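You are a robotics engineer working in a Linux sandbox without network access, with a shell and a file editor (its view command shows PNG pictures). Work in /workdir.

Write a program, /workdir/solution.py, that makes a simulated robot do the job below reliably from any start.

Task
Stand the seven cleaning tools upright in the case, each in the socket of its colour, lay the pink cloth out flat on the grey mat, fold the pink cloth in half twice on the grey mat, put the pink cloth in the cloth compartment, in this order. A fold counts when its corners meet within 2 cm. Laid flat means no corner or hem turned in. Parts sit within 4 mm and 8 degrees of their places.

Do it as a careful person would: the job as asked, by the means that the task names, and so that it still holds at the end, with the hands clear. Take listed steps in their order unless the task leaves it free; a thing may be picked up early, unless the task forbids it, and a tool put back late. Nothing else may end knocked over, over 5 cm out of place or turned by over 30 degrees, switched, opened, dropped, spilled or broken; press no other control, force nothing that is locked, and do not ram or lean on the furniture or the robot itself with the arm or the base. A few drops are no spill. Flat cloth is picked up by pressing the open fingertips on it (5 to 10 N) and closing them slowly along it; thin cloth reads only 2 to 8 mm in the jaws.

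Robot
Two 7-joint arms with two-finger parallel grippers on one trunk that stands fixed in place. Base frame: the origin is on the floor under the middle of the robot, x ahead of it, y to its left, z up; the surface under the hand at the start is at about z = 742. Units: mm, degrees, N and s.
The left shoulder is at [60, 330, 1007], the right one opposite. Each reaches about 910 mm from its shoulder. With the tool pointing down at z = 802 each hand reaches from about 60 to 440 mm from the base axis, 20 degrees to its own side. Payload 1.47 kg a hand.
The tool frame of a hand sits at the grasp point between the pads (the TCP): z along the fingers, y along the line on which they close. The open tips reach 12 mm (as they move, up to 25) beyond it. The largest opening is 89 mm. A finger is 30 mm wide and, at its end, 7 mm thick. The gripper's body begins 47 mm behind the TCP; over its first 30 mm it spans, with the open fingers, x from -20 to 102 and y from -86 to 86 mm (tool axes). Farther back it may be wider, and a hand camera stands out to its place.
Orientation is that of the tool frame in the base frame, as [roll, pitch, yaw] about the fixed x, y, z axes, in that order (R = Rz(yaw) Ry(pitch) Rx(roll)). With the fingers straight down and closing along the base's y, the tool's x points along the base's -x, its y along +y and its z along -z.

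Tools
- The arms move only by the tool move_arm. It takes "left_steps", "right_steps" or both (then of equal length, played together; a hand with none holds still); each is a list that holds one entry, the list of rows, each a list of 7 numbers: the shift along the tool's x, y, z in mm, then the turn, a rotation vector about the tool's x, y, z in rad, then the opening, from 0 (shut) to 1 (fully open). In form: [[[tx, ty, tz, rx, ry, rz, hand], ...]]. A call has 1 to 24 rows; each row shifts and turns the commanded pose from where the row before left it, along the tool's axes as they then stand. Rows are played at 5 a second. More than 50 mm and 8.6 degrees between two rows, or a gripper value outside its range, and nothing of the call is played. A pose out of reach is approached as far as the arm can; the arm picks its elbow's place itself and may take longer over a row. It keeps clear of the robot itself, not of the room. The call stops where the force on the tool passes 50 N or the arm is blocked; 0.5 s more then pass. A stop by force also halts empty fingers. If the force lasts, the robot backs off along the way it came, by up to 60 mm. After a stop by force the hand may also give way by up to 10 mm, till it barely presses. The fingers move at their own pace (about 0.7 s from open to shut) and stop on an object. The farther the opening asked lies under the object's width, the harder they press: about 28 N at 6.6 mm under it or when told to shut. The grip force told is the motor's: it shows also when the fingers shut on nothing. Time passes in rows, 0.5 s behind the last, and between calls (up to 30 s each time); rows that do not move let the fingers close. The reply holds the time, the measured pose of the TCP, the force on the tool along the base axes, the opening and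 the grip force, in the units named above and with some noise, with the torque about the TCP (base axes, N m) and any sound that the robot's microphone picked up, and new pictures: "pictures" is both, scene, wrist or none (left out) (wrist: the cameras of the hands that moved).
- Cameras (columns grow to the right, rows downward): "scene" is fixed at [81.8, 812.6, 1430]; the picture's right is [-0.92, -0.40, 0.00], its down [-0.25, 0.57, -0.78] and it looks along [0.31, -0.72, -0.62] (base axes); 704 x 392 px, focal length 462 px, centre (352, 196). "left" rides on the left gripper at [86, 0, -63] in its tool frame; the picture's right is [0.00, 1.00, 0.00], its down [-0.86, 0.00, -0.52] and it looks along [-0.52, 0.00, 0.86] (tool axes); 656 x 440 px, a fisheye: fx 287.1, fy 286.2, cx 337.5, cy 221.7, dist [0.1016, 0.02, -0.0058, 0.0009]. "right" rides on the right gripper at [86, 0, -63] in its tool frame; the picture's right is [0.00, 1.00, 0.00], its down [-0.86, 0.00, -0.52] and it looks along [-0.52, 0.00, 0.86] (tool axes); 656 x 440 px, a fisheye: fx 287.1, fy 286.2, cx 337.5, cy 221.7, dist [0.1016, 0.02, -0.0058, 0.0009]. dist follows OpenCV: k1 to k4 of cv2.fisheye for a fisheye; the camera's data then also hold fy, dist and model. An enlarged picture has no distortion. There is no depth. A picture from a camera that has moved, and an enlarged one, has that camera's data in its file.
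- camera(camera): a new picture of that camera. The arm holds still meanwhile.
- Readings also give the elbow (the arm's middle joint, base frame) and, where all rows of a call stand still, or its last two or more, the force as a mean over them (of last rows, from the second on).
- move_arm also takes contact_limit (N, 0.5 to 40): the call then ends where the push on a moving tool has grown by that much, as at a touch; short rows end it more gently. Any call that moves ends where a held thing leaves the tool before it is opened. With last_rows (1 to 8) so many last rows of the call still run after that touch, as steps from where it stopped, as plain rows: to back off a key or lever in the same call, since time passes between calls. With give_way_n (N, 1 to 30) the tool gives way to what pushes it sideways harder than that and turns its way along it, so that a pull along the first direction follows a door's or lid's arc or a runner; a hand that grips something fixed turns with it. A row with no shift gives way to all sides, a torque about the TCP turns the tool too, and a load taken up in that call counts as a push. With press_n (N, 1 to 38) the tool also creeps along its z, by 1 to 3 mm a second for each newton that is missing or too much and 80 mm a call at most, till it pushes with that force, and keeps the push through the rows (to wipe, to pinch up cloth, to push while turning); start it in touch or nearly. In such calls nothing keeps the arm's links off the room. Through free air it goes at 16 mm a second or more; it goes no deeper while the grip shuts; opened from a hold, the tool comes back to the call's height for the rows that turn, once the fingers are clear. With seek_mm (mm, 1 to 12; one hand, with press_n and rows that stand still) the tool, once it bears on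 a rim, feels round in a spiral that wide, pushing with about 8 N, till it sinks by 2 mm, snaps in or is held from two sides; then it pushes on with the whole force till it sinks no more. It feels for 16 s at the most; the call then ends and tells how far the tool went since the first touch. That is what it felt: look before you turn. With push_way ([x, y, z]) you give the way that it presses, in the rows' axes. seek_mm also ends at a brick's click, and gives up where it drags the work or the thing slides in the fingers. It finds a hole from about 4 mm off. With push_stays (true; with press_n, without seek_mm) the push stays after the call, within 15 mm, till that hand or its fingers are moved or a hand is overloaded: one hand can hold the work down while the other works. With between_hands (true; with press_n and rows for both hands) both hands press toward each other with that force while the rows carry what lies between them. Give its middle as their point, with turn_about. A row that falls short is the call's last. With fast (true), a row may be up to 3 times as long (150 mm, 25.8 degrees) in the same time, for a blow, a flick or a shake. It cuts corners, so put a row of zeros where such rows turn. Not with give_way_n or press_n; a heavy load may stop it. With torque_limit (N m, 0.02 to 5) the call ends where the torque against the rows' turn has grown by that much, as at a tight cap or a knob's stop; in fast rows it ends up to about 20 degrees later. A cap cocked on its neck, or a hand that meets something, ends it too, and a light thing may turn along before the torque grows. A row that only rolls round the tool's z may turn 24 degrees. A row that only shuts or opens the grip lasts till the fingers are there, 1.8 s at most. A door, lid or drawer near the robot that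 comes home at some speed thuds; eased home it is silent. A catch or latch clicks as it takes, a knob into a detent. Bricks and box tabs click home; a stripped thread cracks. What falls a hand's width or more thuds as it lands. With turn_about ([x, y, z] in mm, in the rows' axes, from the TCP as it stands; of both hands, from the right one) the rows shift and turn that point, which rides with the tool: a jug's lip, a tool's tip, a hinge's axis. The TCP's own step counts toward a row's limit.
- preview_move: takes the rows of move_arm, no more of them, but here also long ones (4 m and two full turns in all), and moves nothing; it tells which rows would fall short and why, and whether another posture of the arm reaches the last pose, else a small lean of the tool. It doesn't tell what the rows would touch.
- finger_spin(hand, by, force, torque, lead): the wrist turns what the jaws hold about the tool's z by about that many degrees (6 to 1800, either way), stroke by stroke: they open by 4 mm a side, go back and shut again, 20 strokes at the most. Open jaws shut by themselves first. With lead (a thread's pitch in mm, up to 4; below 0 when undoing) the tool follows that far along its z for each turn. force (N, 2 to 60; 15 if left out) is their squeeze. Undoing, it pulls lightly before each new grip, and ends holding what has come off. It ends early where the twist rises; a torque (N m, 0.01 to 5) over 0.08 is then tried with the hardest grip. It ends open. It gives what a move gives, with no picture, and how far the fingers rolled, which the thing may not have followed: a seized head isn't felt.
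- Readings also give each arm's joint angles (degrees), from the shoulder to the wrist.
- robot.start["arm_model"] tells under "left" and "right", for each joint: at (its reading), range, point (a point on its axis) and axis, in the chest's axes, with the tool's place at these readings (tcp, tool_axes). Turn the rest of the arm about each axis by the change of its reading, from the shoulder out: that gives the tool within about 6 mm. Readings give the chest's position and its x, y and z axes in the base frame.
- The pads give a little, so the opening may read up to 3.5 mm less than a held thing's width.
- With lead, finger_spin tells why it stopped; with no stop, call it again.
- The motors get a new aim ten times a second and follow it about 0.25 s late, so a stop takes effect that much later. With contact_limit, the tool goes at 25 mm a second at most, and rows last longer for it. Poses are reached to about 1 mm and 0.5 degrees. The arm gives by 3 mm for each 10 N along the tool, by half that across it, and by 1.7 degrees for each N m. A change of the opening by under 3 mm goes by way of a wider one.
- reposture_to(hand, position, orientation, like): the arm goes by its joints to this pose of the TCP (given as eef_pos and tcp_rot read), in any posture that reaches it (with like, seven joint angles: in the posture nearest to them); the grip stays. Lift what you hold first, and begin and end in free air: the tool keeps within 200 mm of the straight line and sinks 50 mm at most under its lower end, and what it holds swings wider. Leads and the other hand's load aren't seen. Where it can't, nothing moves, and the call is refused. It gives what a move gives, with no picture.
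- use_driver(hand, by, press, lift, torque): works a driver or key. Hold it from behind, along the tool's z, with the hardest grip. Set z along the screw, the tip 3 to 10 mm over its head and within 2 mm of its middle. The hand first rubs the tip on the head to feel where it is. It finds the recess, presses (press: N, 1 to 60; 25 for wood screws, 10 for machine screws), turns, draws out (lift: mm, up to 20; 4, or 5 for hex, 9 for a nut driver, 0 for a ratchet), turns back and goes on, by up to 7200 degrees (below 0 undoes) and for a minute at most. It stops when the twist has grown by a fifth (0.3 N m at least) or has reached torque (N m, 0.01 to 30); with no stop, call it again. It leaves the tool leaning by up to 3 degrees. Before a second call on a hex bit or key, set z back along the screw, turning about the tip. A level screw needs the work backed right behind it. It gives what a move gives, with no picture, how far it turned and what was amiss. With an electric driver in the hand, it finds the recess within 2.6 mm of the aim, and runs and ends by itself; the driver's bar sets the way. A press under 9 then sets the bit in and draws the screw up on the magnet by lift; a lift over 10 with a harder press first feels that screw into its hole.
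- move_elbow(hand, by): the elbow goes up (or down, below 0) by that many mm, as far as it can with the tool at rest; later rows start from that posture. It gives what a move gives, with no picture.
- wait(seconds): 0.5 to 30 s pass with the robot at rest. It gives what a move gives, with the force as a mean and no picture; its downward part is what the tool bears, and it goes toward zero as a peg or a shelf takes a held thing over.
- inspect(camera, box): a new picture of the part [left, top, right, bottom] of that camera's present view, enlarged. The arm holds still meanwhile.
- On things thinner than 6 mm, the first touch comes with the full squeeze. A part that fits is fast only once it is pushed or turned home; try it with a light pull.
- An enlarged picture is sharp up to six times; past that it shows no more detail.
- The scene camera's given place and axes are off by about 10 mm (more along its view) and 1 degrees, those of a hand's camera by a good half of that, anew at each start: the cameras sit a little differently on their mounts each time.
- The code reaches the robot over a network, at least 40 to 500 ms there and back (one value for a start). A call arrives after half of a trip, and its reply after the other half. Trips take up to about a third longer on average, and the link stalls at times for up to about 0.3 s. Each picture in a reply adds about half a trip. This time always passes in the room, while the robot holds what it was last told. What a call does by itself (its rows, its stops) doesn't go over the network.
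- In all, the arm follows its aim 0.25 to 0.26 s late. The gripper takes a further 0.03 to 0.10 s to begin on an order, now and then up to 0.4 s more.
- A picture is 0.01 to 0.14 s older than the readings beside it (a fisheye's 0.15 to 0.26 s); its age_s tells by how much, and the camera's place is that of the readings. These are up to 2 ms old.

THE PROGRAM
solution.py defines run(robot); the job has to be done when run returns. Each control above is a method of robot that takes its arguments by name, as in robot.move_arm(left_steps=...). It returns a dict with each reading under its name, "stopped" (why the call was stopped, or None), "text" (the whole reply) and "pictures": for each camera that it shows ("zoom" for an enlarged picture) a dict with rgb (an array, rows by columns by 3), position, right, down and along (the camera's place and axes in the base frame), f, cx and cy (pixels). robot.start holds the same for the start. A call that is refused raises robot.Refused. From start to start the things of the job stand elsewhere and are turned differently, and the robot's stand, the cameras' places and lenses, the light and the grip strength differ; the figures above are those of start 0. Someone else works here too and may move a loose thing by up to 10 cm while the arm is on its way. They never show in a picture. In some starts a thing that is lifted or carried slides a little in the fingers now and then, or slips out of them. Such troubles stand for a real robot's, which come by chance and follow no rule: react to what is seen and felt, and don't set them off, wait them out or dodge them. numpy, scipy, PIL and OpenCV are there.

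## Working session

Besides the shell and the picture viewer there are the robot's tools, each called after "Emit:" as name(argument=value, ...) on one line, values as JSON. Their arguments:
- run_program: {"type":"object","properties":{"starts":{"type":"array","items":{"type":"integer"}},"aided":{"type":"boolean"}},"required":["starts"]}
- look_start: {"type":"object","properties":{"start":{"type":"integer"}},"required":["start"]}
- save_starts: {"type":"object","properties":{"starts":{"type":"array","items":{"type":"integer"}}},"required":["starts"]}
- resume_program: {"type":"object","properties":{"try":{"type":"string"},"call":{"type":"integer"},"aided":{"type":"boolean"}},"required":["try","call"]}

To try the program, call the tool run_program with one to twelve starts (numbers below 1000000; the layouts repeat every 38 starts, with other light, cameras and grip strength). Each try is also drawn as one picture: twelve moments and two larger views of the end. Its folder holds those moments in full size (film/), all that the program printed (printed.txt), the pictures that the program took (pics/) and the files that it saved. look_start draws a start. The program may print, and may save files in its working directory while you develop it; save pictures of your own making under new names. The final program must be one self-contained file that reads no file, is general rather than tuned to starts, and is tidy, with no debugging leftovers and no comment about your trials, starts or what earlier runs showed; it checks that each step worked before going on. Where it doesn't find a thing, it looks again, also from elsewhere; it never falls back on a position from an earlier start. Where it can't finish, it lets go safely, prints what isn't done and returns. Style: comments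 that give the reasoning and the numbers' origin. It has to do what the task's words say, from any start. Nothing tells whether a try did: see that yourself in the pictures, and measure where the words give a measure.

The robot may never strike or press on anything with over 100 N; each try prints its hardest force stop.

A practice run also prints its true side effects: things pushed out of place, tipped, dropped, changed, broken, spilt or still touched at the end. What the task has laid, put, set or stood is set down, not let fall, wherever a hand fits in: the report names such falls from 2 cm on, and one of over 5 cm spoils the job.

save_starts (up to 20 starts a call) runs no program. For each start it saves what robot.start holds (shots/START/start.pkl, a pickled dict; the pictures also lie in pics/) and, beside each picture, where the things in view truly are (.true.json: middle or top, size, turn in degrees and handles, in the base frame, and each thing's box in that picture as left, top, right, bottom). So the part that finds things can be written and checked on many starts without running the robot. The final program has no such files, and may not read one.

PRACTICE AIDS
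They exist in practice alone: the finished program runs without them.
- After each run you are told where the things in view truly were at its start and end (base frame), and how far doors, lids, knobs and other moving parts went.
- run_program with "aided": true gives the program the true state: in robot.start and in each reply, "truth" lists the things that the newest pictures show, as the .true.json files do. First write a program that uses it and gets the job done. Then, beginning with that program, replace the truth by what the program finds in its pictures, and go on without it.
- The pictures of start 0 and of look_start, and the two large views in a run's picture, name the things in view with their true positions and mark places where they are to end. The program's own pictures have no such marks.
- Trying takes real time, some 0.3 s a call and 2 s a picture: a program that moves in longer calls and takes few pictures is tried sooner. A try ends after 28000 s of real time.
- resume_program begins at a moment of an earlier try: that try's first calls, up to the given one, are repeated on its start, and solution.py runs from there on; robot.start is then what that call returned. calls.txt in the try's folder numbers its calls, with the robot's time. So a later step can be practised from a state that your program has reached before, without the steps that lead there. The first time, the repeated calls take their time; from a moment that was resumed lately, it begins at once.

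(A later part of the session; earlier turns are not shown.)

```bash
cd /workdir; cat src/50_clothsee.py src/55_handling.py
```

```text
# ------------------------------------------------------------------------------------------
# Seeing the cloth
# ------------------------------------------------------------------------------------------
OUTLINE_PITCH = 0.5
# A pinch leaves a crease. From this far off a corner on, the cloth's weight flattens it again;
# nearer, the corner would stay turned up.
OFF_CORNER = 46.0


def pinkness(view):
    """Above 0 on the cloth. Red exceeds green there by a fifth of their sum or more, in light
    and in shade; unlike on the red and the purple tool, blue lies between the two."""
    red, green, blue = cv2.split(cv2.GaussianBlur(view.rgb, (0, 0), 0.7))
    excess = red - green
    return np.minimum.reduce([excess - 0.13 * (red + green) - 3,
                              4 * (blue - green - 0.06 * excess), 2 * (red - blue) + 0.3 * excess])


@dataclass
class Corner:
    """A sharp, jutting point of the cloth's outline."""
    along: float            # how far round the outline it is
    at: np.ndarray
    sides: np.ndarray       # unit vectors away from the point, forward and back along the outline
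    runs: np.ndarray        # how far the outline keeps about straight along each of them
    blunt: float            # how far the outline stays behind the point where the sides meet
    height: float

    @property
    def promise(self):
        """From 0 to 1: how much this looks like one of the cloth's own corners, lying free.
        Those are sharp and square with straight hems, where a fold is rounded and raised."""
        angle = np.degrees(np.arccos(np.clip(self.sides[0] @ self.sides[1], -1, 1)))
        return (np.exp(-((angle - 88) / 25) ** 2 - (self.blunt / 1.6) ** 2 - (self.height / 8) ** 2)
                * np.sqrt(np.prod(np.clip(self.runs / 45, 0, 1))))


class Outline:
    """The cloth's outline, anticlockwise, as it falls on the level z that the cloth lies on."""

    def __init__(self, points, z=MAT_Z):
        self.points, self.z = points, z
        self.heights = np.zeros(len(points))
        self.share = cv2.contourArea(points.astype(np.float32)) / CLOTH_SIZE ** 2
        self.middle = (points.min(axis=0) + points.max(axis=0)) / 2

    @classmethod
    def seen(cls, view, middle, half, z=MAT_Z):
        """The outline of the largest pink patch within half of middle, or None."""
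        pitch = max(OUTLINE_PITCH, half / 600)
        grid = level_grid(middle, half, z, pitch)
        pink = view.resample(pinkness(view), grid) > 0
        contours, _ = cv2.findContours(pink.astype(np.uint8), cv2.RETR_EXTERNAL, cv2.CHAIN_APPROX_NONE)
        contour = max(contours, key=cv2.contourArea, default=None)
        if contour is None or cv2.contourArea(contour) * pitch ** 2 < 0.05 * CLOTH_SIZE ** 2:
            return None
        if cv2.contourArea(contour, oriented=True) < 0:
            contour = contour[::-1]
        points = gaussian_filter1d(grid[contour[:, 0, 1], contour[:, 0, 0], :2], 1.0, axis=0, mode="wrap")
        way = np.r_[0, np.cumsum(length(np.diff(points, axis=0)))]
        even = np.arange(0, way[-1], OUTLINE_PITCH)
        return cls(np.stack([np.interp(even, way, column) for column in points.T], axis=1), z)

    def grown(self, margin):
        """The outline's points, that much further out, on its level."""
        forward = unit(np.roll(self.points, -6, axis=0) - np.roll(self.points, 6, axis=0))
        return at_height(self.points + margin * forward[:, ::-1] * [1, -1], self.z)

    def measure_heights(self, view, others):
        """Each point of the outline lies somewhere on its ray in the view that it came from:
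        no lower than where that ray first runs over pink in all the other views."""
        levels = np.arange(0.0, 41.0, 2.0)
        feet = self.grown(-1.5)
        rays = (view.position - feet) / (view.position[2] - self.z)
        points = feet + levels[:, None, None] * rays
        pink = np.all([(other.sample(pinkness(other), points) > 0) | ~other.shows(points) for other in others], axis=0)
        pink[-1] = True
        self.heights = levels[np.argmax(pink, axis=0)]

    def still_in(self, view):
        """Whether all the pink in a later view can belong to a cloth within this outline."""
        grid = level_grid(self.middle, 260, self.z, 4.0)
        pink = grid[view.resample(pinkness(view), grid) > 0]
        polygon = self.points[::8].astype(np.float32)
        # A heap is up to 60 mm high, so each ray is followed that far up.
        rays = (view.position - pink) / (view.position[2] - self.z)
        within = [any(cv2.pointPolygonTest(polygon, tuple((foot + height * ray)[:2]), True) > -8
                      for height in (0, 20, 40, 60)) for foot, ray in zip(pink[::7], rays[::7])]
        return len(within) > 10 and np.mean(within) > 0.93

    def _indices(self, along, start, stop):
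        steps = (along + np.arange(start, stop, np.sign(stop - start) * OUTLINE_PITCH)) / OUTLINE_PITCH
        return np.rint(steps).astype(int) % len(self.points)

    def _stretch(self, along, start, stop):
        """The outline from start to stop mm beyond a point on it (negative: before it)."""
        return self.points[self._indices(along, start, stop)]

    @cached_property
    def corners(self):
        reach = int(5 / OUTLINE_PITCH)
        chords = (np.roll(self.points, -reach, axis=0) - self.points) @ [1, 1j]
        bend = np.degrees(np.angle(chords * np.roll(chords, reach).conj()))
        corners = []
        for index in np.flatnonzero((bend > 35) & (bend == maximum_filter1d(bend, 2 * reach, mode="wrap"))):
            along, anchors, sides, runs = index * OUTLINE_PITCH, [], [], []
            for way in (1, -1):
                near, far = self._stretch(along, 2.5 * way, 10 * way), self._stretch(along, 2.5 * way, 330 * way)
                side = unit(near[-4:].mean(axis=0) - near[:4].mean(axis=0))
                # A hem may curve gently; it has ended where it has swerved by 30 degrees.
                swerved = unit(far[reach:] - far[:-reach]) @ side < np.cos(np.radians(30))
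                anchors.append(near.mean(axis=0))
                sides.append(side)
                runs.append(5 + OUTLINE_PITCH * np.argmax(np.r_[swerved, True]))
            meet = anchors[0] + sides[0] * np.linalg.lstsq(np.c_[sides[0], -sides[1]], anchors[1] - anchors[0], rcond=None)[0][0]
            corners.append(Corner(along, self.points[index], np.array(sides), np.array(runs),
                                  length(self._stretch(along, -4, 4) - meet).min(),
                                  np.percentile(self.heights[self._indices(along, -14, 14)], 70)))
        return sorted(corners, key=lambda corner: -corner.promise)

    def edge(self, along):
        """The frame at a point of the outline whose x points inward, and how unfit the edge is
        there to be pinched: 0 where it is straight and on the ground, 1 where that is doubtful."""
        piece = self._stretch(along, -22, 22)
        frame = Frame(piece[22:-22].mean(axis=0), bearing(piece[-1] - piece[0]) + 90)
        return frame, np.ptp(frame.to_local(piece)[:, 0]) / 10 + self.heights[self._indices(along, -22, 22)].mean() / 12

    def off_corners(self, edge):
        return all(length(corner.at - edge.middle) > OFF_CORNER - 8 for corner in self.corners if corner.promise > 0.4)

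    def hems(self):
        """Each pair of corners that a whole, fairly straight hem could join, in the outline's order."""
        for first, second in itertools.permutations(self.corners, 2):
            way = (second.along - first.along) % (len(self.points) * OUTLINE_PITCH)
            chord = length(second.at - first.at)
            if chord > CLOTH_SIZE - 25 and way < min(chord + 15, CLOTH_SIZE + 25):
                yield first, second

    @cached_property
    def quad(self):
        """The four corners, anticlockwise, in which lines along the sides of a flat or folded
        cloth meet."""
        box = cv2.boxPoints(cv2.minAreaRect(self.points.astype(np.float32)))
        quad = box[np.argsort([bearing(point - box.mean(axis=0)) for point in box])].astype(float)
        for _ in range(2):
            normals, distances = [], []
            for start, end in zip(quad, np.roll(quad, -1, axis=0)):
                side = Frame((start + end) / 2, bearing(end - start))
                along, inward = side.to_local(self.points).T
                near = (np.abs(along) < 0.4 * length(end - start)) & (inward < side.to_local(self.middle)[1] / 2)
                slope, offset = np.polyfit(along[near], inward[near], 1) if near.sum() > 20 else (0, 0)
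                normals.append(toward(side.turn + np.degrees(np.arctan(slope)) + 90))
                distances.append(normals[-1] @ side.to_base((0, offset)))
            quad = np.array([np.linalg.solve([normals[k - 1], normals[k]], [distances[k - 1], distances[k]])
                             for k in range(4)])
        return quad

    @property
    def sides(self):
        """The lengths of the quad's sides; side k runs from its corner k to the next."""
        return length(np.roll(self.quad, -1, axis=0) - self.quad)

    @property
    def missing(self):
        """How far the cloth stays behind each corner of the quad."""
        return cKDTree(self.points).query(self.quad)[0]

    def mid_side(self, k):
        """The frame on the outline half way along a side of the quad, its x pointing across.
        What a hem lacks in length has gone into ridges, which show as kinks in the outline."""
        middles = (self.quad + np.roll(self.quad, -1, axis=0)) / 2
        frame = Frame(middles[k % 4], bearing(middles[(k + 2) % 4] - middles[k % 4]))
        inward, along = frame.to_local(self.points).T
        start, end = along[inward < 25].min(), along[inward < 25].max()
        stations = np.linspace(start + 20, end - 20, 35)
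        edge = np.array([inward[np.abs(along - station) < 1].min() for station in stations])
        kinks = np.abs(np.diff(edge) - np.median(np.diff(edge))) ** 3 + 0.01
        lacking = np.clip(CLOTH_SIZE + 5 - (end - start), 0, 16) * (end - start > 1.5 * HALF)
        shift = lacking / 2 * np.average(np.repeat([-1, 1], 17), weights=kinks)
        return Frame(frame.to_base((edge[13:22].mean(), stations[17] + shift)), frame.turn)

    def side_before(self, turn):
        """The side of the quad from which the cloth extends with about that bearing."""
        return int(np.argmin((self.quad + np.roll(self.quad, -1, axis=0)) @ toward(turn)))


# ------------------------------------------------------------------------------------------
# Pinching cloth up, carrying it and laying it down
# ------------------------------------------------------------------------------------------
PINCH_GAP = 45.0    # from a narrower start, the pleat is too low to be held
FOLD_GAP = 58.0     # a taller pleat comes more evenly from both sides
HOVER = 55.0
PRESS, DRAW = 8.0, 5.0      # N on the cloth, to pinch it and to slide it
THINNEST = 0.7      # the fingers read under 0.3 mm on nothing and over 1 mm on cloth


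def together(poses, rise=0.0, **options):
    """One leg of a move for several hands; a hand whose pose is None stays where it is."""
    return {hand: hand.to(pose and pose + rise * UP, **options)[hand] for hand, pose in poses.items()}


def within_reach(poses):
    """These poses, each leaning as much more or less as its arm needs."""
    return {hand: hand.raised(pose, 0) for hand, pose in poses.items()}


def shortfall(poses):
    """By how many degrees in all the hands would miss the leans of these poses."""
    return sum(length(pose.lean - poses[hand].lean) for hand, pose in within_reach(poses).items())


def arm_clearance(poses, gap):
    """The room between the two hands and arms (55 mm in radius, elbows up) at these poses."""
    shapes = []
    for hand, pose in poses.items():
        back = pose.to_local(hand.shoulder)
        wrist = pose.to_base(at_height(WRIST_ASIDE * unit(back[:2]), -WRIST_BACK))
        span, out = length(wrist - hand.shoulder), unit(wrist - hand.shoulder)
        along = (UPPER_ARM ** 2 - FOREARM ** 2 + span ** 2) / (2 * span)
        elbow = hand.shoulder + along * out + np.sqrt(max(UPPER_ARM ** 2 - along ** 2, 0)) * unit(UP - out[2] * out)
        links = np.r_[np.linspace(pose.to_base(-WRIST_BACK * UP), wrist, 4), np.linspace(wrist, elbow, 14)]
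        shapes.append([(pose.to_base(hand_points(hand, gap)[::3]), 0), (links, 55)])
    return min(cKDTree(a).query(b)[0].min() - radius_a - radius_b
               for (a, radius_a), (b, radius_b) in itertools.product(*shapes))


def pleat_poses(edge, tilts):
    """(cost, pose) for the ways to pinch a pleat into an edge, closing along it. Tilted inward,
    the fingers stand on their outer corners, just within the edge; otherwise on the inner ones."""
    for (rank, tilt), side in itertools.product(enumerate(tilts), (1, -1)):
        corner, inside = (-15, 6) if tilt > 0 else (15, 26 + tilt / 3)
        yield rank, Pose.putting(np.array([side * corner, 0, finger_reach(PINCH_GAP)]),
                                 at_height(edge.to_base((inside, 0)), MAT_Z),
                                 edge.turn + 90 - 90 * side, tilt * toward(edge.turn))


@dataclass(frozen=True)
class Hold:
    """The hands' poses on the cloth, with a frame between them whose x points to where the
    cloth is to trail from them, and the share of a path's lean that there is room for."""
    frame: Frame
    poses: dict
    leaning: float = 1.0

    def moved(self, frame):
        """The same hold in another frame, which it gets to by the shorter turn."""
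        frame = Frame(frame.middle, wrap(frame.turn, self.frame.turn))
        return Hold(frame, {hand: pose.moved_with(self.frame, frame) for hand, pose in self.poses.items()}, self.leaning)

    def ideal(self, frame, back=0.0, height=0.0, lean=0.0):
        """The poses when the hold is back short of another frame and that much higher, with
        the fingers leaning toward the trailing cloth."""
        poses, turning = {}, swing(self.leaning * lean * toward(frame.turn)).as_matrix()
        for hand, pose in self.moved(frame).poses.items():
            tip, axes = pose.to_base(TIP) + at_height(back * toward(frame.turn), height), turning @ pose.axes
            poses[hand] = Pose.with_axes(tip - axes @ TIP, axes, pose.yaw)
            # One hand alone can turn the other way round instead.
            if len(self.poses) > 1 and abs(pose.yaw - hand.heading(tip)) > WRIST_TURN:
                raise Setback(f"the {hand.name} wrist can't turn that far")
        return poses

    def at(self, *station, **more):
        return within_reach(self.ideal(*station, **more))

    @property
    def present(self):
        """Where the frame of a one-handed hold has been taken to by now."""
        (hand, pose), = self.poses.items()
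        start, now = (Frame(each.to_base(TIP)[:2], each.yaw) for each in (pose, hand.pose))
        return Frame(now.to_base(start.to_local(self.frame.middle)), self.frame.turn + now.turn - start.turn)

    @property
    def width(self):
        return length(np.subtract(*(pose.to_base(TIP)[:2] for pose in self.poses.values())))

    def widened(self, by):
        """The same hold with each hand that much further from the middle."""
        middle = np.mean([pose.to_base(TIP) for pose in self.poses.values()], axis=0)
        return replace(self, poses={hand: pose + by * unit(at_height(pose.to_base(TIP) - middle, 0))
                                    for hand, pose in self.poses.items()})


class Handler:
    """The motions that all work on the cloth is made of."""

    def __init__(self, site):
        self.site, self.rig = site, site.rig

    # -------------------------------------------------------------------------- planning
    def crowding(self, poses, gap=0.0):
        """0 where the hands have ample room at these poses, and infinite where they have none."""
        for hand, pose in poses.items():
            if (not hand.reaches(pose) or abs(wrap(pose.yaw - hand.heading(pose.tcp))) > WRIST_TURN - 14
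                    or self.site.clearance((pose + 6 * UP).to_base(hand_points(hand, gap))) < 5):
                return np.inf
        room = arm_clearance(poses, gap) if len(poses) > 1 else np.inf
        return max(40 - room, 0) / 10 if room > 15 else np.inf

    def pinches(self, options, gap=FOLD_GAP):
        """(cost, poses) for the combinations of each hand's options that there is room for."""
        usable = [[(cost, hand, Pose(pose.tcp, wrap(pose.yaw, hand.heading(pose.tcp)), pose.lean)) for cost, pose in choices
                   if self.holding(hand) or hand.reaches(pose + 50 * UP) and self.crowding({hand: pose}, gap) == 0][:6]
                  for hand, choices in options.items()]
        for combination in itertools.product(*usable):
            poses = {hand: pose for _, hand, pose in combination}
            cost = sum(cost + (wrap(pose.yaw - hand.heading(pose.tcp)) / 170) ** 4 for cost, hand, pose in combination)
            cost += self.crowding(poses, gap)
            if len(poses) > 1 and arm_clearance({hand: pose + (0 if self.holding(hand) else HOVER) * UP
                                                 for hand, pose in poses.items()}, gap) < 5:
                continue
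            if cost < np.inf:
                yield cost, poses

    def place(self, turn, shape, stations, shift=(0, 0)):
        """The cost and the best frame with that turn for laying down a shape: on the mat, still
        well within it after a shift, and with each hand's stations in its easy reach. All of
        these are given in that frame."""
        mat, turned = self.site.mat, Frame(np.zeros(2), turn)
        middles = level_grid(mat.middle, 190, 0, 5).reshape(-1, 1, 3)[..., :2]
        laid, shifted = (mat.to_local(middles + turned.to_base(points)) for points in (shape, np.add(shape, shift)))
        cost = ((np.maximum(np.abs(laid) + 15 - MAT_SIZE / 2, 0) / 4) ** 2
                + (np.maximum(np.abs(shifted) + 35 - MAT_SIZE / 2, 0) / 25) ** 2).sum(axis=(1, 2))
        cost += length(shifted.mean(axis=1)) / 300
        for hand, points in stations.items():
            distance = length(middles + turned.to_base(points) - hand.shoulder[:2])
            cost += ((np.maximum(distance - 660, 0) / 50) ** 2 + (np.maximum(310 - distance, 0) / 25) ** 2).sum(axis=1)
        return cost.min(), Frame(middles[np.argmin(cost), 0], turn)

    def choose(self, plans, path, purpose):
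        """Hold and goal of the best (cost, hold, goal), counting the room along the path too."""
        least, best = np.inf, None
        plans = [(cost + 4 * (1 - leaning), replace(hold, leaning=leaning), goal)
                 for cost, hold, goal in plans for leaning in (1, 0.6, 0.2)]
        for cost, hold, goal in sorted(plans, key=lambda plan: plan[0]):
            if cost >= least:
                break
            with suppress(Setback):
                cost += max(self.crowding(hold.at(goal, *station)) for station in (path[0], *path[-2:]))
                if cost < least:
                    least, best = cost, (hold, goal)
        if best is None:
            raise NoRoom(f"there is no room to {purpose}")
        return best

    # -------------------------------------------------------------------------- moving
    def holding(self, hand):
        return hand.asked_gap < 1 and hand.gap > THINNEST

    def check_hold(self, hands):
        if not all(self.holding(hand) for hand in hands):
            raise Slipped("the cloth is not between the fingers")

    def hover(self, hold, outline, gap=PINCH_GAP):
        """Brings the open hands over their places and makes sure that the cloth is still there."""
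        hands = [hand for hand in self.rig.hands if hand in hold.poses and not self.holding(hand)]
        for hand in self.rig.hands:
            if hand not in hold.poses and not self.holding(hand):
                self.rig.rest(hand)
        # The hand that is over the mat goes first, and each comes in from its own side.
        for hand in sorted(hands, key=lambda hand: length(hand.tip[:2] - outline.middle)):
            self.site.travel(hand, hold.widened(15).at(hold.frame, height=HOVER + 15)[hand], gap)
        self.rig.settle()
        if len(hands) == len(hold.poses) and not outline.still_in(hands[-1].look()):
            raise Setback("the cloth is no longer where it was")
        return {hand: hold.poses[hand] for hand in hands}

    def press(self, poses, force):
        self.rig.move(together(poses, 30, stride=20), together(poses, 15, stride=15))
        self.rig.move(together(poses, 5, stride=10))
        self.rig.move(together(dict.fromkeys(poses), rows=8), press_n=force)

    def pinch(self, poses):
        """Presses, closes the fingers slowly and lifts a little."""
        rig = self.rig
        self.press(poses, PRESS)
        for _ in range(6):
            # Cloth that buckles away between the closing fingers is reported as lost.
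            with suppress(Slipped):
                rig.move(together(dict.fromkeys(poses), gap=0, rows=10), together(dict.fromkeys(poses), rows=2), press_n=PRESS)
                break
            for hand in poses:
                hand.asked_gap = hand.gap
        closed = {hand: hand.pose for hand in poses}
        rig.move(together(closed, 10, stride=5), together(closed, 30, stride=15))
        self.check_hold(poses)

    def hoist(self, hold, goal, back, height, over):
        """Lifts the cloth till it hangs, moving over it by that much so as not to drag it, and
        takes it to where laying it down begins."""
        start, end = hold.frame.to_base((over, 0)), goal.to_base((back, 0))
        frames = [Frame(start + share * (end - start), hold.frame.turn + share * (goal.turn - hold.frame.turn))
                  for share in np.linspace(0, 1, 6 if len(hold.poses) > 1 else 2)]
        self.rig.move(together(hold.at(hold.frame, over / 2, height / 2), stride=25),
                      *(together(hold.at(frame, 0, height), stride=25) for frame in frames))
        self.check_hold(hold.poses)

    def stretch(self, hold, goal, back, height):
        """Moves the hands apart till the cloth between them is taut, and eases it a little."""
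        if not self.rig.move(together(hold.widened(45).at(goal, back, height), stride=4), contact_limit=2):
            raise Slipped("the cloth did not come taut")
        taut = Hold(goal, {hand: hand.pose for hand in hold.poses})
        hold = hold.widened((taut.width - hold.width - 4) / 2)
        self.rig.move(together(hold.at(goal, back, height)))
        return hold

    def lay(self, hold, goal, path):
        """Lets the cloth come to rest, then draws it down along the path."""
        rig = self.rig
        rig.move(together(hold.at(goal, *path[0]), stride=25), together(dict.fromkeys(hold.poses), rows=3))
        rig.move(*(together(hold.at(goal, *station), stride=np.clip(before[1] / 8, 10, 25))
                   for before, station in zip(path, path[1:])))
        self.check_hold(hold.poses)

    def release(self, hands):
        """Opens the fingers a little and rises. Leaning fingers first draw out sideways, or the
        lower one would lift the cloth again."""
        poses, drawn = {hand: hand.pose + 6 * UP for hand in hands}, {}
        for hand, pose in poses.items():
            across = unit(at_height(pose.axes[:, 1], 0))
            drawn[hand] = hand.raised(pose + -75 * (pose.axes[:, 2] @ across) * across, 4)
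        self.rig.move(together(poses, gap=20, rows=3), together(drawn, stride=10))
        self.rig.move(together({hand: hand.raised(pose, 80) for hand, pose in drawn.items()}, stride=25))

    def draw(self, hands, frame, ahead, apart):
        """Draws the cloth that trails from the frame along under the pressing fingers, which
        also move apart, and takes the hands off it."""
        def present():
            return Hold(frame, {hand: hand.pose for hand in hands})

        self.rig.move(together(present().widened(apart).at(frame, -ahead), stride=6), press_n=DRAW)
        self.rig.move(together(present().at(frame, height=20), stride=10), together(present().at(frame, height=95)))
```

```bash
cd /workdir; cat src/60_cloth.py
```

```text
# ------------------------------------------------------------------------------------------
# Spreading the cloth
# ------------------------------------------------------------------------------------------
# Standing on their corners, the fingers take the cloth along; standing flat, they often slide.
INWARD_TILT = (12, 20, 28)
ANY_TILT = (*INWARD_TILT, 0, -12, -22, -32)
# Ways of laying hanging cloth down, as (distance from the end, height, lean). The hands go
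# further than the cloth is long, so that its end is dragged a little and can't tuck under.
STRIP_PATH = ((420, 370, 0), (310, 325, 0), (170, 225, 0), (0, 150, 0))
TRIANGLE_PATH = ((300, 230, 0), (215, 180, 0), (100, 110, 0), (25, 45, 15), (0, 15, 25))
SHEET_PATH = ((290, 235, 0), (215, 190, 0), (100, 115, 0), (25, 50, -10), (-8, 28, -20), (0, 10, -15))


def rectangle(near, far, half):
    return np.array([(near, -half), (far, -half), (far, half), (near, half)], float)


# Where the cloth ends up, from the line between the hands.
TRIANGLE = np.array([(0, -150), (0, 150), (200, 0)])
SHEET = rectangle(-20, CLOTH_SIZE - 60, HALF)
SHEET_TURNS = np.arange(-10, 11, 5)     # more would not fit on the mat


class Spreader(Handler):
    """Gets the cloth from any heap to lying flat on the mat.

    One hand takes it beside a free corner and draws it out into a strip, whose far end is the
    opposite corner. Laid down by these two, it forms a triangle with a third corner at the apex.
    Held beside two neighbouring corners, it hangs open and is laid out."""

    def __init__(self, site):
        super().__init__(site)
        self.known_corners = []     # where the last step has left corners of the cloth
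        self.pulls = []             # the ends of the laid sheet that are yet to be pulled
        self.relaid = False         # whether the last step was to lay it out by two corners

    def overview(self, hand):
        """A view from over the mat, and the cloth's rough outline in it."""
        rig, mat = self.rig, self.site.mat
        if not self.holding(rig.other(hand)):
            rig.rest(rig.other(hand))
        with suppress(FellShort):
            rig.move(hand.to(hand.view_pose(at_height(mat.middle, MAT_Z), 420, above=18), OPEN))
        rig.settle()
        return Outline.seen(hand.look(), mat.middle, 450)

    def look(self, hand=None, heights=False):
        """The outline of the cloth on the mat; its heights take three more views."""
        rig, hand = self.rig, hand or self.rig.right
        outline = self.overview(hand)
        if outline is None or np.any(np.abs(self.site.mat.to_local(outline.middle)) > MAT_SIZE / 2):
            raise Astray("the cloth is not on the mat")
        view = hand.look_closely(outline.grown(12))
        outline = Outline.seen(view, outline.middle, 240) or outline
        if heights:
            others = []
            for slant, aside in ((28, 0), (-12, 26), (-12, -26)):
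                rig.move(hand.to(hand.view_pose(at_height(outline.middle, MAT_Z), 380, slant, above=18, aside=aside)))
                rig.settle()
                others.append(hand.look_closely(outline.grown(20)))
            outline.measure_heights(view, others)
        return outline

    def likelihood(self, corner):
        return corner.promise + any(length(corner.at - known) < 45 for known in self.known_corners) / 2

    def pair_holds(self, edges, tilts, sides=(1, -1)):
        """(cost, hold) for the ways in which the two hands can pinch pleats into two edges.
        The cloth is to trail to the left (side 1) or the right (-1) of the line between them."""
        middle, line = (edges[0].middle + edges[1].middle) / 2, bearing(edges[1].middle - edges[0].middle)
        ahead = np.mean([hand.heading(middle) for hand in self.rig.hands])
        hands = self.rig.hands[::-1] if wrap(line - ahead) > 0 else self.rig.hands
        for cost, poses in self.pinches({hand: pleat_poses(edge, tilts) for hand, edge in zip(hands, edges)}):
            for side in sides:
                yield cost, Hold(Frame(middle, line + 90 * side), poses)

    def plans(self, holds, turns, shape, path, sequel=lambda goal: 0, shift=(0, 0)):
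        """(cost, hold, goal) for laying each hold down with each turn that leaves the arms
        uncrossed. sequel gives what the next step will cost from there."""
        places = {}
        for (cost, hold), turn in itertools.product(holds, turns):
            tips = {hand: hold.frame.to_local(pose.to_base(TIP)) for hand, pose in hold.poses.items()}
            if tips[self.rig.left][1] * np.cos(np.radians(turn)) <= 0:
                continue
            if turn not in places:
                stations = {hand: [tip, tip + (0.85 * path[0][0], 0)] for hand, tip in tips.items()}
                strain, goal = self.place(turn, shape, stations, shift)
                places[turn] = strain + sequel(goal), goal.middle
            strain, middle = places[turn]
            yield cost + strain, hold, Frame(middle, wrap(turn, hold.frame.turn))

    def first_hold(self, outline):
        """The best one-handed hold beside a free corner, and whether that corner lies back along
        the outline (way 1) or ahead (-1). Failing that, a hold away from any corner."""
        edges, options = [], []
        for corner, way in itertools.product(outline.corners[:5], (1, -1)):
            edge, doubt = outline.edge(corner.along + way * OFF_CORNER)
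            short = max(OFF_CORNER - corner.runs[int(way < 0)], 0)
            edges.append((doubt - 2 * self.likelihood(corner) + short / 30, edge, way))
        for along in np.arange(0, len(outline.points) * OUTLINE_PITCH, 30):
            edges.append((*outline.edge(along)[::-1], 1))
        for doubt, edge, way in sorted(edges, key=lambda entry: entry[0]):
            if len(options) < 12 and outline.off_corners(edge):
                options += [(doubt + cost / 20 + way * hand.side / 10 + hand.side / 10, Hold(edge, poses), way)
                            for hand in self.rig.hands for cost, poses in self.pinches({hand: pleat_poses(edge, ANY_TILT)})]
        if not options:
            raise Astray("no edge of the cloth can be reached")
        return min(options, key=lambda option: option[0])[1:]

    def draw_out(self, hold, twist):
        """Lifts the cloth by one hand and drags its lower end into the other one's reach."""
        (hand,), hold, plans = hold.poses, hold.moved(hold.present), []
        for turn in range(50, 151, 10):
            cost, goal = self.place(-hand.side * turn, [(80, 0), (200, -90), (200, 90), (300, -90), (300, 90), (370, 0)],
                                    {hand: [(0, 0), (360, 0)], self.rig.other(hand): [(200, -50), (200, 50)]})
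            plans += [(cost + abs(turn - 100) / 100 + abs(off) / 30,
                       Hold(Frame(hold.frame.middle, hold.frame.turn + twist + off), hold.poses), goal)
                      for off in range(-60, 61, 20)]
        hold, goal = self.choose(plans, STRIP_PATH, "draw the cloth out")
        self.hoist(hold, goal, *STRIP_PATH[0][:2], over=80)
        self.lay(hold, goal, STRIP_PATH)
        return goal

    def far_edges(self, hand, strip):
        """Looks at the free end of a strip for places beside the corner there, which may be
        curled or half hidden. This hold only has to stretch the strip, so any near it will do."""
        end = strip.to_base((220, 0))
        with suppress(FellShort):
            self.rig.move(hand.to(hand.view_pose(at_height(end, MAT_Z), 300, 10), OPEN))
        self.rig.settle()
        outline = Outline.seen(hand.look_closely(at_height(strip.to_base(rectangle(60, 340, 130)), MAT_Z)), end, 200)
        if outline is None:
            raise Slipped("the cloth is not where it was laid")
        distances = length(outline.points - strip.middle) * (strip.to_local(outline.points)[:, 0] > 60)
        if distances.max() < 140:
            raise Setback("the cloth hangs bunched up")
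        ends = [corner.along for corner in outline.corners
                if corner.promise > 0.2 and length(corner.at - strip.middle) > distances.max() - 15]
        edges = [outline.edge(along + way * OFF_CORNER) for along in (*ends, np.argmax(distances) * OUTLINE_PITCH) for way in (1, -1)]
        log('far', distances.max(), [(round(c.promise, 2), strip.to_local(c.at), c.runs) for c in outline.corners if c.along in ends], [round(e[1], 2) for e in edges])
        return outline, [edge for edge, _ in sorted(edges, key=lambda option: option[1]) if outline.off_corners(edge)]

    def apex_edges(self, hand):
        """Looks for the free corner at the end of the hem that begins by the other hand, and for
        the place beside it on its other hem."""
        outline, edges = self.look(hand), []
        for corner in outline.corners:
            offset = self.rig.other(hand).tip[:2] - corner.at
            facing = corner.sides @ unit(offset)
            edge, doubt = outline.edge(corner.along + (1, -1)[np.argmin(facing)] * OFF_CORNER)
            if corner.promise > 0.2 and 212 < length(offset) < 280 and facing.max() > 0.9 and doubt < 0.7:
                log('apex', corner.promise, length(offset), facing, doubt)
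                edges.append((abs(length(offset) - 245) / 40 + doubt - corner.promise, edge))
        return outline, [edge for _, edge in sorted(edges, key=lambda option: option[0])]

    def join(self, anchor, outline, edges, side, width, turns, shape, path, **wishes):
        """The free hand joins the anchoring one on one of these edges, and they lay the cloth
        down, trailing to the left (side 1) or right (-1) of the line from the anchor to the
        other hand. Returns hold and goal, or None if there is no way to."""
        first, = anchor.poses
        second = self.rig.other(first)
        for edge in edges:
            line = bearing(edge.middle - first.tip[:2])
            frame = Frame((edge.middle + first.tip[:2]) / 2, line + 90 * side)
            options = self.pinches({first: [(0, first.pose)], second: pleat_poses(edge, ANY_TILT)})
            for _, poses in sorted(options, key=lambda option: option[0]):
                # Each hand will turn its pleat to run toward the other.
                twists = {first: line - anchor.present.turn, second: line + 180 - edge.turn}
                slack = Hold(frame, {hand: Pose.putting(TIP, at_height(pose.to_base(TIP), MAT_Z), pose.yaw + wrap(twists[hand]),
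                                                        INWARD_TILT[0] * toward(line + 180 * (hand is second)))
                                     for hand, pose in poses.items()})
                plans = self.plans([(0, slack.widened((width - slack.width) / 2))],
                                   turns + 90 * (side - first.side), shape, path, **wishes)
                try:
                    hold, goal = self.choose(plans, path, "lay the cloth down")
                except NoRoom:
                    continue
                self.pinch(self.hover(Hold(frame, poses), outline))
                return self.lay_taut(hold, goal, path), goal
        return None

    def lay_taut(self, hold, goal, path):
        back, height = path[1][0], path[0][1]
        slack = hold.widened((length(self.rig.left.tip - self.rig.right.tip) - hold.width) / 2 - 6)
        self.hoist(slack, goal, back, height, over=HALF / 2)
        hold = self.stretch(hold, goal, back, height)
        self.lay(hold, goal, path)
        return hold

    def leave_sheet(self, hold, goal, side=1):
        """The sheet is least tidy where it was held, most so on the left (side 1) or the right of
        the way it trails. So it is first pulled away from there."""
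        self.release(hold.poses)
        turn = 90 * round(goal.turn / 90)
        self.pulls, self.known_corners = [turn - 90 * side * k for k in range(2, 8)], []

    def open_up(self, outline):
        """From a heap by way of strip and triangle to the open sheet."""
        anchor, way = self.first_hold(outline)
        first, = anchor.poses
        second = self.rig.other(first)

        def apex_cost(goal):
            """Will the second arm get past the first one to the apex?"""
            tips = {first: (0, 150 * way), second: (160, -20 * way)}
            poses = {hand: Pose.putting(TIP, at_height(goal.to_base(tip), MAT_Z + HOVER * (hand is second)),
                                        hand.heading(goal.middle)) for hand, tip in tips.items()}
            return (max(40 - arm_clearance(poses, 0), 0) / 10
                    + max(length((poses[second].tcp - second.shoulder)[:2]) - 660, 0) / 15)

        log('anchor', first.name, way, anchor.frame.middle)
        self.pinch(self.hover(anchor, outline))
        self.known_corners = []
        for twist in (0, 60, -60):
            seen = self.far_edges(second, self.draw_out(anchor, twist))
            if self.join(anchor, *seen, way, 300, way * np.arange(-40, 21, 10), TRIANGLE, TRIANGLE_PATH, sequel=apex_cost):
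                self.known_corners = [second.tip[:2]]
                self.release([second])
                laid = self.join(anchor, *self.apex_edges(second), -way, 245, SHEET_TURNS, SHEET, SHEET_PATH, shift=(100, 40 * way))
                return self.leave_sheet(*laid, -way) if laid else self.release([first])
            self.rig.rest(second)
        raise Setback("the second hand found no place on the cloth")

    def lay_by_end(self, outline):
        """Lays the cloth out anew from two free corners with a whole hem between them, held
        beside them on their other hems. Tells whether there were such corners."""
        options = []
        for first, second in outline.hems():
            edges, doubts = zip(outline.edge(first.along - OFF_CORNER), outline.edge(second.along + OFF_CORNER))
            likelihood = self.likelihood(first) + self.likelihood(second)
            log('end', first.at, second.at, doubts, likelihood)
            # On a cloth that is nearly open, even a curled corner is surely one of its own.
            if max(doubts) < 1 + outline.share and likelihood > 1 - outline.share:
                plans = self.plans(self.pair_holds(edges, ANY_TILT, (1,)), np.r_[SHEET_TURNS, SHEET_TURNS + 180],
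                                   SHEET, SHEET_PATH, shift=(100, 0))
                with suppress(NoRoom):
                    options.append((sum(doubts) - likelihood, *self.choose(plans, SHEET_PATH, "lay the cloth out")))
        if options:
            _, hold, goal = min(options, key=lambda option: option[0])
            self.pinch(self.hover(hold, outline))
            self.leave_sheet(self.lay_taut(hold, goal, SHEET_PATH), goal)
        return bool(options)

    def on_mat(self, points, margin=0.0):
        return np.all(np.abs(self.site.mat.to_local(points)) < MAT_SIZE / 2 - margin)

    def pull(self, outline, turn):
        """Slides the sheet so that it trails with that bearing, by the leading corners or else
        by the middle between them. The mat holds the rest back, which takes out ridges and
        unrolls a hem that is tucked under."""
        k = outline.side_before(turn)
        frame = Frame(outline.mid_side(k).middle, turn)
        inward, along = frame.to_local(outline.points).T
        # A short side may have a corner tucked under, where pressing would leave a crease.
        lacking = CLOTH_SIZE - outline.sides[k]
        aside = max(outline.sides[k] / 2 - 25 - max(1.5 * lacking, 0), 80)

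        def touches(hand, station):
            point = at_height(frame.to_base((inward[np.abs(along - station) < 15].min() + 24, station)), MAT_Z)
            for outward, yaw in itertools.product((0, 15, -15, 28, -28, 42), (turn, turn + 180)):
                lean = 10 * toward(turn) + outward * toward(hand.heading(point))
                yield abs(outward) / 40, Pose.putting(TIP, point + corner_drop(length(lean)) * UP, yaw, lean)

        (left, right), gaps = self.rig.hands, {1: 70, 2: 0}
        room = MAT_SIZE / 2 @ np.abs(toward(turn)) - frame.to_local(self.site.mat.middle)[0] + inward.min() - 20
        longest = np.clip(room, 60 if outline.share < 0.95 else 10, 110)
        plans = [(cost - 3 * len(poses) - way / 20, Hold(frame, poses), Frame(frame.to_base((-way, 0)), turn))
                 for stations in ({left: aside, right: -aside}, {left: -aside, right: aside}, {left: 0}, {right: 0})
                 for cost, poses in self.pinches({hand: touches(hand, at) for hand, at in stations.items()}, gaps[len(stations)])
                 for way in np.arange(longest, 9, -15)]
        hold, goal = self.choose(plans, ((0, 0, 0),), "pull the cloth smooth")
        log('pull', turn, length(goal.middle - frame.middle), aside, [h.side * int(length(p.lean)) for h, p in hold.poses.items()])
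        self.press(self.hover(hold, outline, gaps[len(hold.poses)]), DRAW)
        self.draw(hold.poses, frame, length(goal.middle - frame.middle), np.clip(lacking / 2 + 5, 3, 10))

    def is_flat(self, outline):
        """A hem turned in takes 20 mm off two sides, and a corner turned in leaves 15 missing.
        While many pulls are still to come, even low ridges are not put up with."""
        log('flat?', outline.share, outline.sides, outline.missing)
        leeway = 1 - len(self.pulls) / 12
        return (outline.share > 0.95 and np.all(np.abs(outline.sides - CLOTH_SIZE) < 15 * leeway)
                and outline.missing.max() < 10 * leeway and self.on_mat(outline.points))

    def spread(self, outline):
        """Takes the cloth one step nearer to lying flat."""
        if self.pulls and outline.share > 0.6:
            return self.pull(outline, self.pulls.pop(0))
        self.pulls, outline = [], self.look(heights=True)
        # If laying it out by two corners has left it doubled, they were not its own.
        self.relaid = (outline.share > 0.7 or not self.relaid) and self.lay_by_end(outline)
        if not self.relaid:
            self.open_up(outline)

    def fetch(self):
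        """Brings the cloth from wherever it lies to the middle of the mat."""
        site, rig = self.site, self.rig
        rig.rest(rig.right)
        outline = site.search(rig.left, lambda view: Outline.seen(view, site.mat.to_base(TABLE_FROM_MAT.mean(axis=0)), 480), "cloth")
        middle = outline.points.mean(axis=0)
        places = (middle + np.array([0.0, 0.4, 0.8])[:, None, None] * (outline.points[::150] - middle)).reshape(-1, 2)
        for place, hand in itertools.product(places[site.on_table(places, 30)], rig.hands):
            heading, point = hand.heading(place), at_height(place, site.ground(place))
            options = [(0, Pose.putting(finger_reach(PINCH_GAP) * UP, point + corner_drop(tilt) * UP, heading, tilt * toward(heading)))
                       for tilt in (*INWARD_TILT, -12, 40)]
            for _, poses in self.pinches({hand: options}):
                hold = Hold(Frame(place, heading), poses)
                self.pinch(self.hover(hold, outline))
                return self.let_go()
        raise Setback("the cloth is out of reach")

    def let_go(self):
        """Lays what the hands hold on the mat and takes them clear. It is lowered on a slope,
        since it would coil up into a tight heap if it came straight down."""
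        rig, mat = self.rig, self.site.mat
        hands = [hand for hand in rig.hands if self.holding(hand)]
        for hand in rig.hands:
            if hand not in hands:
                rig.move(hand.to(gap=max(hand.asked_gap, 20)))
                rig.rest(hand)
        if hands:
            middle = np.mean([hand.tip for hand in hands], axis=0)
            way, height = (np.array([115, -115 * hands[0].side]), 360) if len(hands) == 1 else (np.array([100, 0]), 240)
            stations = at_height(middle, MAT_Z + height), at_height(mat.middle + way, MAT_Z + height), at_height(mat.middle - way, MAT_Z + 22)
            rig.move(*(together({hand: hand.tip_pose(hand.tip - middle + station, hand.pose.yaw) for hand in hands}, stride=20)
                       for station in stations))
            self.release(hands)
        for hand in hands:
            rig.rest(hand)
```

```bash
cd /workdir; cat src/65_fold.py src/70_run.py
```

```text
# ------------------------------------------------------------------------------------------
# Folding the cloth and putting it away
# ------------------------------------------------------------------------------------------
FOLD_PATH = ((205, 140, 0), (185, 112, 0), (130, 72, 15), (65, 38, 35), (0, 16, 50))
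PACKET_PATH = ((175, 305, -45), (175, 195, -45), (135, 135, -40), (80, 75, -30), (25, 30, -15), (0, 12, -5))
# Turning one end over onto the other, as (share of the way, height, lean toward that other end).
FLIP_PATH = ((0, 0, 65), (0.07, 40, 35), (0.25, 70, 5), (0.5, 82, -20), (0.75, 70, -40), (0.93, 40, -55), (1, 18, -55))
OVERHANG, BITE = 22.0, 19.0     # of the end beyond the table, and of the fingers on it
OFF_HEMS = 52.0
FOLDED_SIDES = {1: ((112, 250), (142, 290)), 2: ((112, 125), (144, 149))}
PACKET_GAP, PACKET_BITE = 66.0, 12.0


class Folder(Spreader):
    """Lifted at the middles of two opposite sides, the cloth hangs in two halves and is laid down
    folded once. Fingers that pinch from above take only the top layer, so for the second fold
    one end is laid over the table's edge, where a finger gets under both."""

    def __init__(self, site):
        super().__init__(site)
        self.trails = []        # for each fold made so far, the bearing from it to the free edges

    @property
    def brink(self):
        """The y of the table's right edge."""
        return self.site.mat.middle[1] + TABLE_FROM_MAT[0, 1]

    def is_folded(self, outline, times):
        """Corners that are 20 mm apart would make a side 10 mm longer or leave as much missing."""
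        least, most = FOLDED_SIDES[times]
        if len(self.trails) == times: log('folded?', times, outline.sides, outline.missing)
        sides = np.sort(outline.sides).reshape(2, 2).T
        return len(self.trails) >= times and np.all((least < sides) & (sides < most)) and outline.missing.max() < 14

    def flip_poses(self, start, end):
        """The right hand's ideal poses for turning the cloth over, with its tips going from start to end."""
        turn = bearing(end - start)
        return [{self.rig.right: Pose.putting(TIP, at_height(start + share * (end - start), MAT_Z + height), turn - 90, lean * toward(turn))}
                for share, height, lean in FLIP_PATH]

    def fold_once(self, outline):
        """It is laid down wholly on the mat, and then once more with its end over the brink."""
        mat, plans = self.site.mat, []
        k = outline.side_before(90)
        holds = list(self.pair_holds((outline.mid_side(k), outline.mid_side(k + 2)), ANY_TILT))
        for (cost, hold), x in itertools.product(sorted(holds, key=lambda option: option[0])[:6], mat.middle[0] + np.arange(-100, 101, 20)):
            turn = 180 * round(hold.frame.turn / 180)
            goal = Frame(np.array([x, self.brink - OVERHANG + HALF]) - 48 * toward(turn), turn)
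            start = np.array([x, self.brink]) + (HALF / 2 - OFF_HEMS) * toward(turn)
            with suppress(Setback):
                ideals = hold.ideal(goal, *FOLD_PATH[-1]), *self.flip_poses(start, start + (0, CLOTH_SIZE - 2 * BITE))[::3]
                plans.append((cost + sum(map(shortfall, ideals)) / 15 + abs(x - mat.middle[0]) / 200, hold, goal))
        hold, goal = self.choose(plans, FOLD_PATH, "fold the cloth")
        log('fold', goal.middle - mat.middle, goal.turn, hold.leaning, [int(length(p.lean)) for p in hold.poses.values()], shortfall(hold.ideal(goal, *FOLD_PATH[-1])))
        self.pinch(self.hover(hold, outline, FOLD_GAP))
        for place, over in ((Frame(goal.middle + (0, OVERHANG + 28), goal.turn), 0), (goal, 80)):
            self.hoist(hold, place, *FOLD_PATH[0][:2], over=over)
            self.lay(hold, place, FOLD_PATH)
            self.rig.settle()
            hold = hold.moved(place)
        self.release(hold.poses)
        self.trails, self.known_corners = [goal.turn], goal.to_base([(HALF - 25, -HALF), (HALF - 25, HALF)])

    def scoop(self, pose):
        """Takes the lower finger down outside the overhanging end, in under it and up to this
        pose. Then the upper finger closes on it."""
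        hand, inward = self.rig.right, at_height(unit(pose.lean), 0)

        def station(back, height, gap):
            lower = np.array([0, -np.sign(pose.axes[2, 1]) * gap / 2, finger_reach(gap)])
            return Pose.putting(lower, pose.to_base(TIP) - back * inward + height * UP, pose.yaw, pose.lean)

        self.site.travel(hand, station(BITE + 15, 60, 62), 62)
        self.rig.move(*(hand.to(station(*place, 62), stride=12) for place in ((BITE + 15, -30), (0, -30), (0, 0))),
                      hand.to(station(0, 0, 0), 0, rows=6), hand.to(rows=2))
        self.check_hold([hand])

    def fold_again(self, outline):
        rig, k = self.rig, outline.side_before(90)
        ends = np.roll(outline.quad, -k, axis=0).reshape(2, 2, 2)
        corners = np.array([max(end, key=lambda point: point @ toward(self.trails[0])) for end in ends])
        end = corners[1] + OFF_HEMS * unit(ends[1].mean(axis=0) - corners[1])
        along = unit(ends[1].mean(axis=0) - ends[0].mean(axis=0))
        span = (end[1] - self.brink + OVERHANG - BITE) / along[1]
        log('flip', end, along, span)
        ideals = self.flip_poses(end - span * along, end - (CLOTH_SIZE + 6 - span) * along)
        self.scoop(ideals[0][rig.right])
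        rig.move(*(together(within_reach(ideal), stride=12) for ideal in ideals[1:]))
        self.check_hold([rig.right])
        self.release([rig.right])
        self.trails[1:], self.known_corners = [bearing(along)], corners[1:]

    def pat(self, hold, frame, ground=MAT_Z):
        """Where the cloth was held its upper layers stay arched, till they are pressed down."""
        poses = hold.at(frame, 20, ground - MAT_Z + 4)
        self.rig.move(together(poses, 50, gap=0, rows=4))
        self.press(poses, DRAW)
        self.rig.move(together(poses, 40, stride=10), together(poses, HOVER, gap=PACKET_GAP, rows=4))

    def stow(self, outline):
        """The fingers stand on the mat either side of the packet's loose corner, so they gather
        up all four layers just where these have to stay together. Hanging from there, it is laid
        down along a diagonal of the compartment."""
        case, hand = self.site.case, self.rig.left
        corner = max(outline.quad, key=lambda point: point @ toward(self.trails).sum(axis=0))
        turn = bearing(outline.quad.mean(axis=0) - corner)
        frame = Frame(corner + PACKET_BITE * toward(turn), turn)
        options = [(abs(tilt) / 3, Pose.putting(finger_reach(PACKET_GAP) * UP, at_height(frame.middle, MAT_Z + corner_drop(tilt)),
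                                                yaw, tilt * toward(turn)))
                   for tilt in (0, -10, -20, 10) for yaw in (turn, turn + 180)]
        plans = []
        for (cost, poses), diagonal in itertools.product(self.pinches({hand: options}, PACKET_GAP), (45, -45, 135, -135)):
            hold, trail = Hold(frame, poses), case.turn + diagonal
            goal = Frame(case.to_base(COMPARTMENT_AT) - (92 - PACKET_BITE) * toward(trail), trail)
            with suppress(Setback):
                strain = sum(shortfall(hold.ideal(goal, *station)) for station in PACKET_PATH)
                plans.append((cost + abs(diagonal) / 180 + strain / 40, hold, goal))
        hold, goal = self.choose(plans, PACKET_PATH, "put the cloth away")
        log('stow', hold.frame.turn, goal.turn, goal.turn - case.turn, hold.leaning, [length(p.lean) for p in hold.poses.values()], [shortfall(hold.ideal(goal, *station)) for station in PACKET_PATH])
        self.hover(hold, outline, PACKET_GAP)
        self.pat(hold, frame)
        self.pinch(hold.poses)
        self.rig.move(*(together(hold.at(frame, back / 2, *rest), stride=25) for back, *rest in PACKET_PATH[-3::-1]))
        self.lay(hold, goal, PACKET_PATH)
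        self.release([hand])
        self.pat(hold, goal, CASE_FLOOR)

    def is_stowed(self):
        site, hand = self.site, self.rig.left
        middle = at_height(site.case.to_base(COMPARTMENT_AT), CASE_FLOOR)
        self.rig.move(hand.to(hand.view_pose(middle, 330, above=18), OPEN))
        self.rig.settle()
        outline = Outline.seen(hand.look_closely(level_grid(middle, 130, CASE_FLOOR, 130)), middle, 160, CASE_FLOOR + 5)
        log('stowed?', outline.sides, outline.missing, np.abs(site.case.to_local(outline.points) - COMPARTMENT_AT).max(axis=0))
        return outline is not None and np.abs(site.case.to_local(outline.points) - COMPARTMENT_AT).max() < COMPARTMENT_SIZE / 2 + 5

    def step(self):
        """Looks at the cloth and does what comes next. Tells whether that has finished the job.
        A fold that has come out badly is spread out again."""
        try:
            outline = self.look()
            if self.is_folded(outline, 2):
                self.stow(outline)
                return self.is_stowed()
            if self.is_folded(outline, 1):
                self.fold_again(outline)
            elif self.is_flat(outline):
                self.fold_once(outline)
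            else:
                self.trails = []
                self.spread(outline)
        except Astray:
            self.trails = []
            self.fetch()
        return False


# ------------------------------------------------------------------------------------------
# The job
# ------------------------------------------------------------------------------------------
def run(robot):
    troubles = Setback, robot.Refused

    def make_safe(let_go):
        for _ in range(3):
            try:
                return let_go()
            except troubles as trouble:
                print(f"While letting go: {trouble}")

    def persist(step, let_go, tries):
        """Repeats a step, each time from a new look, till it tells that its work is done."""
        for _ in range(tries):
            try:
                if step():
                    return True
            except troubles as trouble:
                print(f"Setback: {trouble}")
                make_safe(let_go)
        return False

    site = Site(Rig(robot))
    packer, folder = Packer(site), Folder(site)
    packed = persist(site.survey, packer.let_go, 3) and persist(packer.step, packer.let_go, 14)
    stowed = packed and persist(folder.step, folder.let_go, 24)
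    # The cloth has been carried past the tools, so they get a last look.
    packed = persist(packer.step, packer.let_go, 4) if stowed else packed
    make_safe(packer.let_go)

    undone = [f"stand the {kind.name} in its socket" for kind in KINDS if not (packed or site.packed(kind))]
    if not stowed:
        undone += ["lay the cloth out flat and fold it", "fold it a second time", "put it in its compartment"][len(folder.trails):]
    print("Not done: " + "; ".join(undone) if undone else "The kit is packed.")
```

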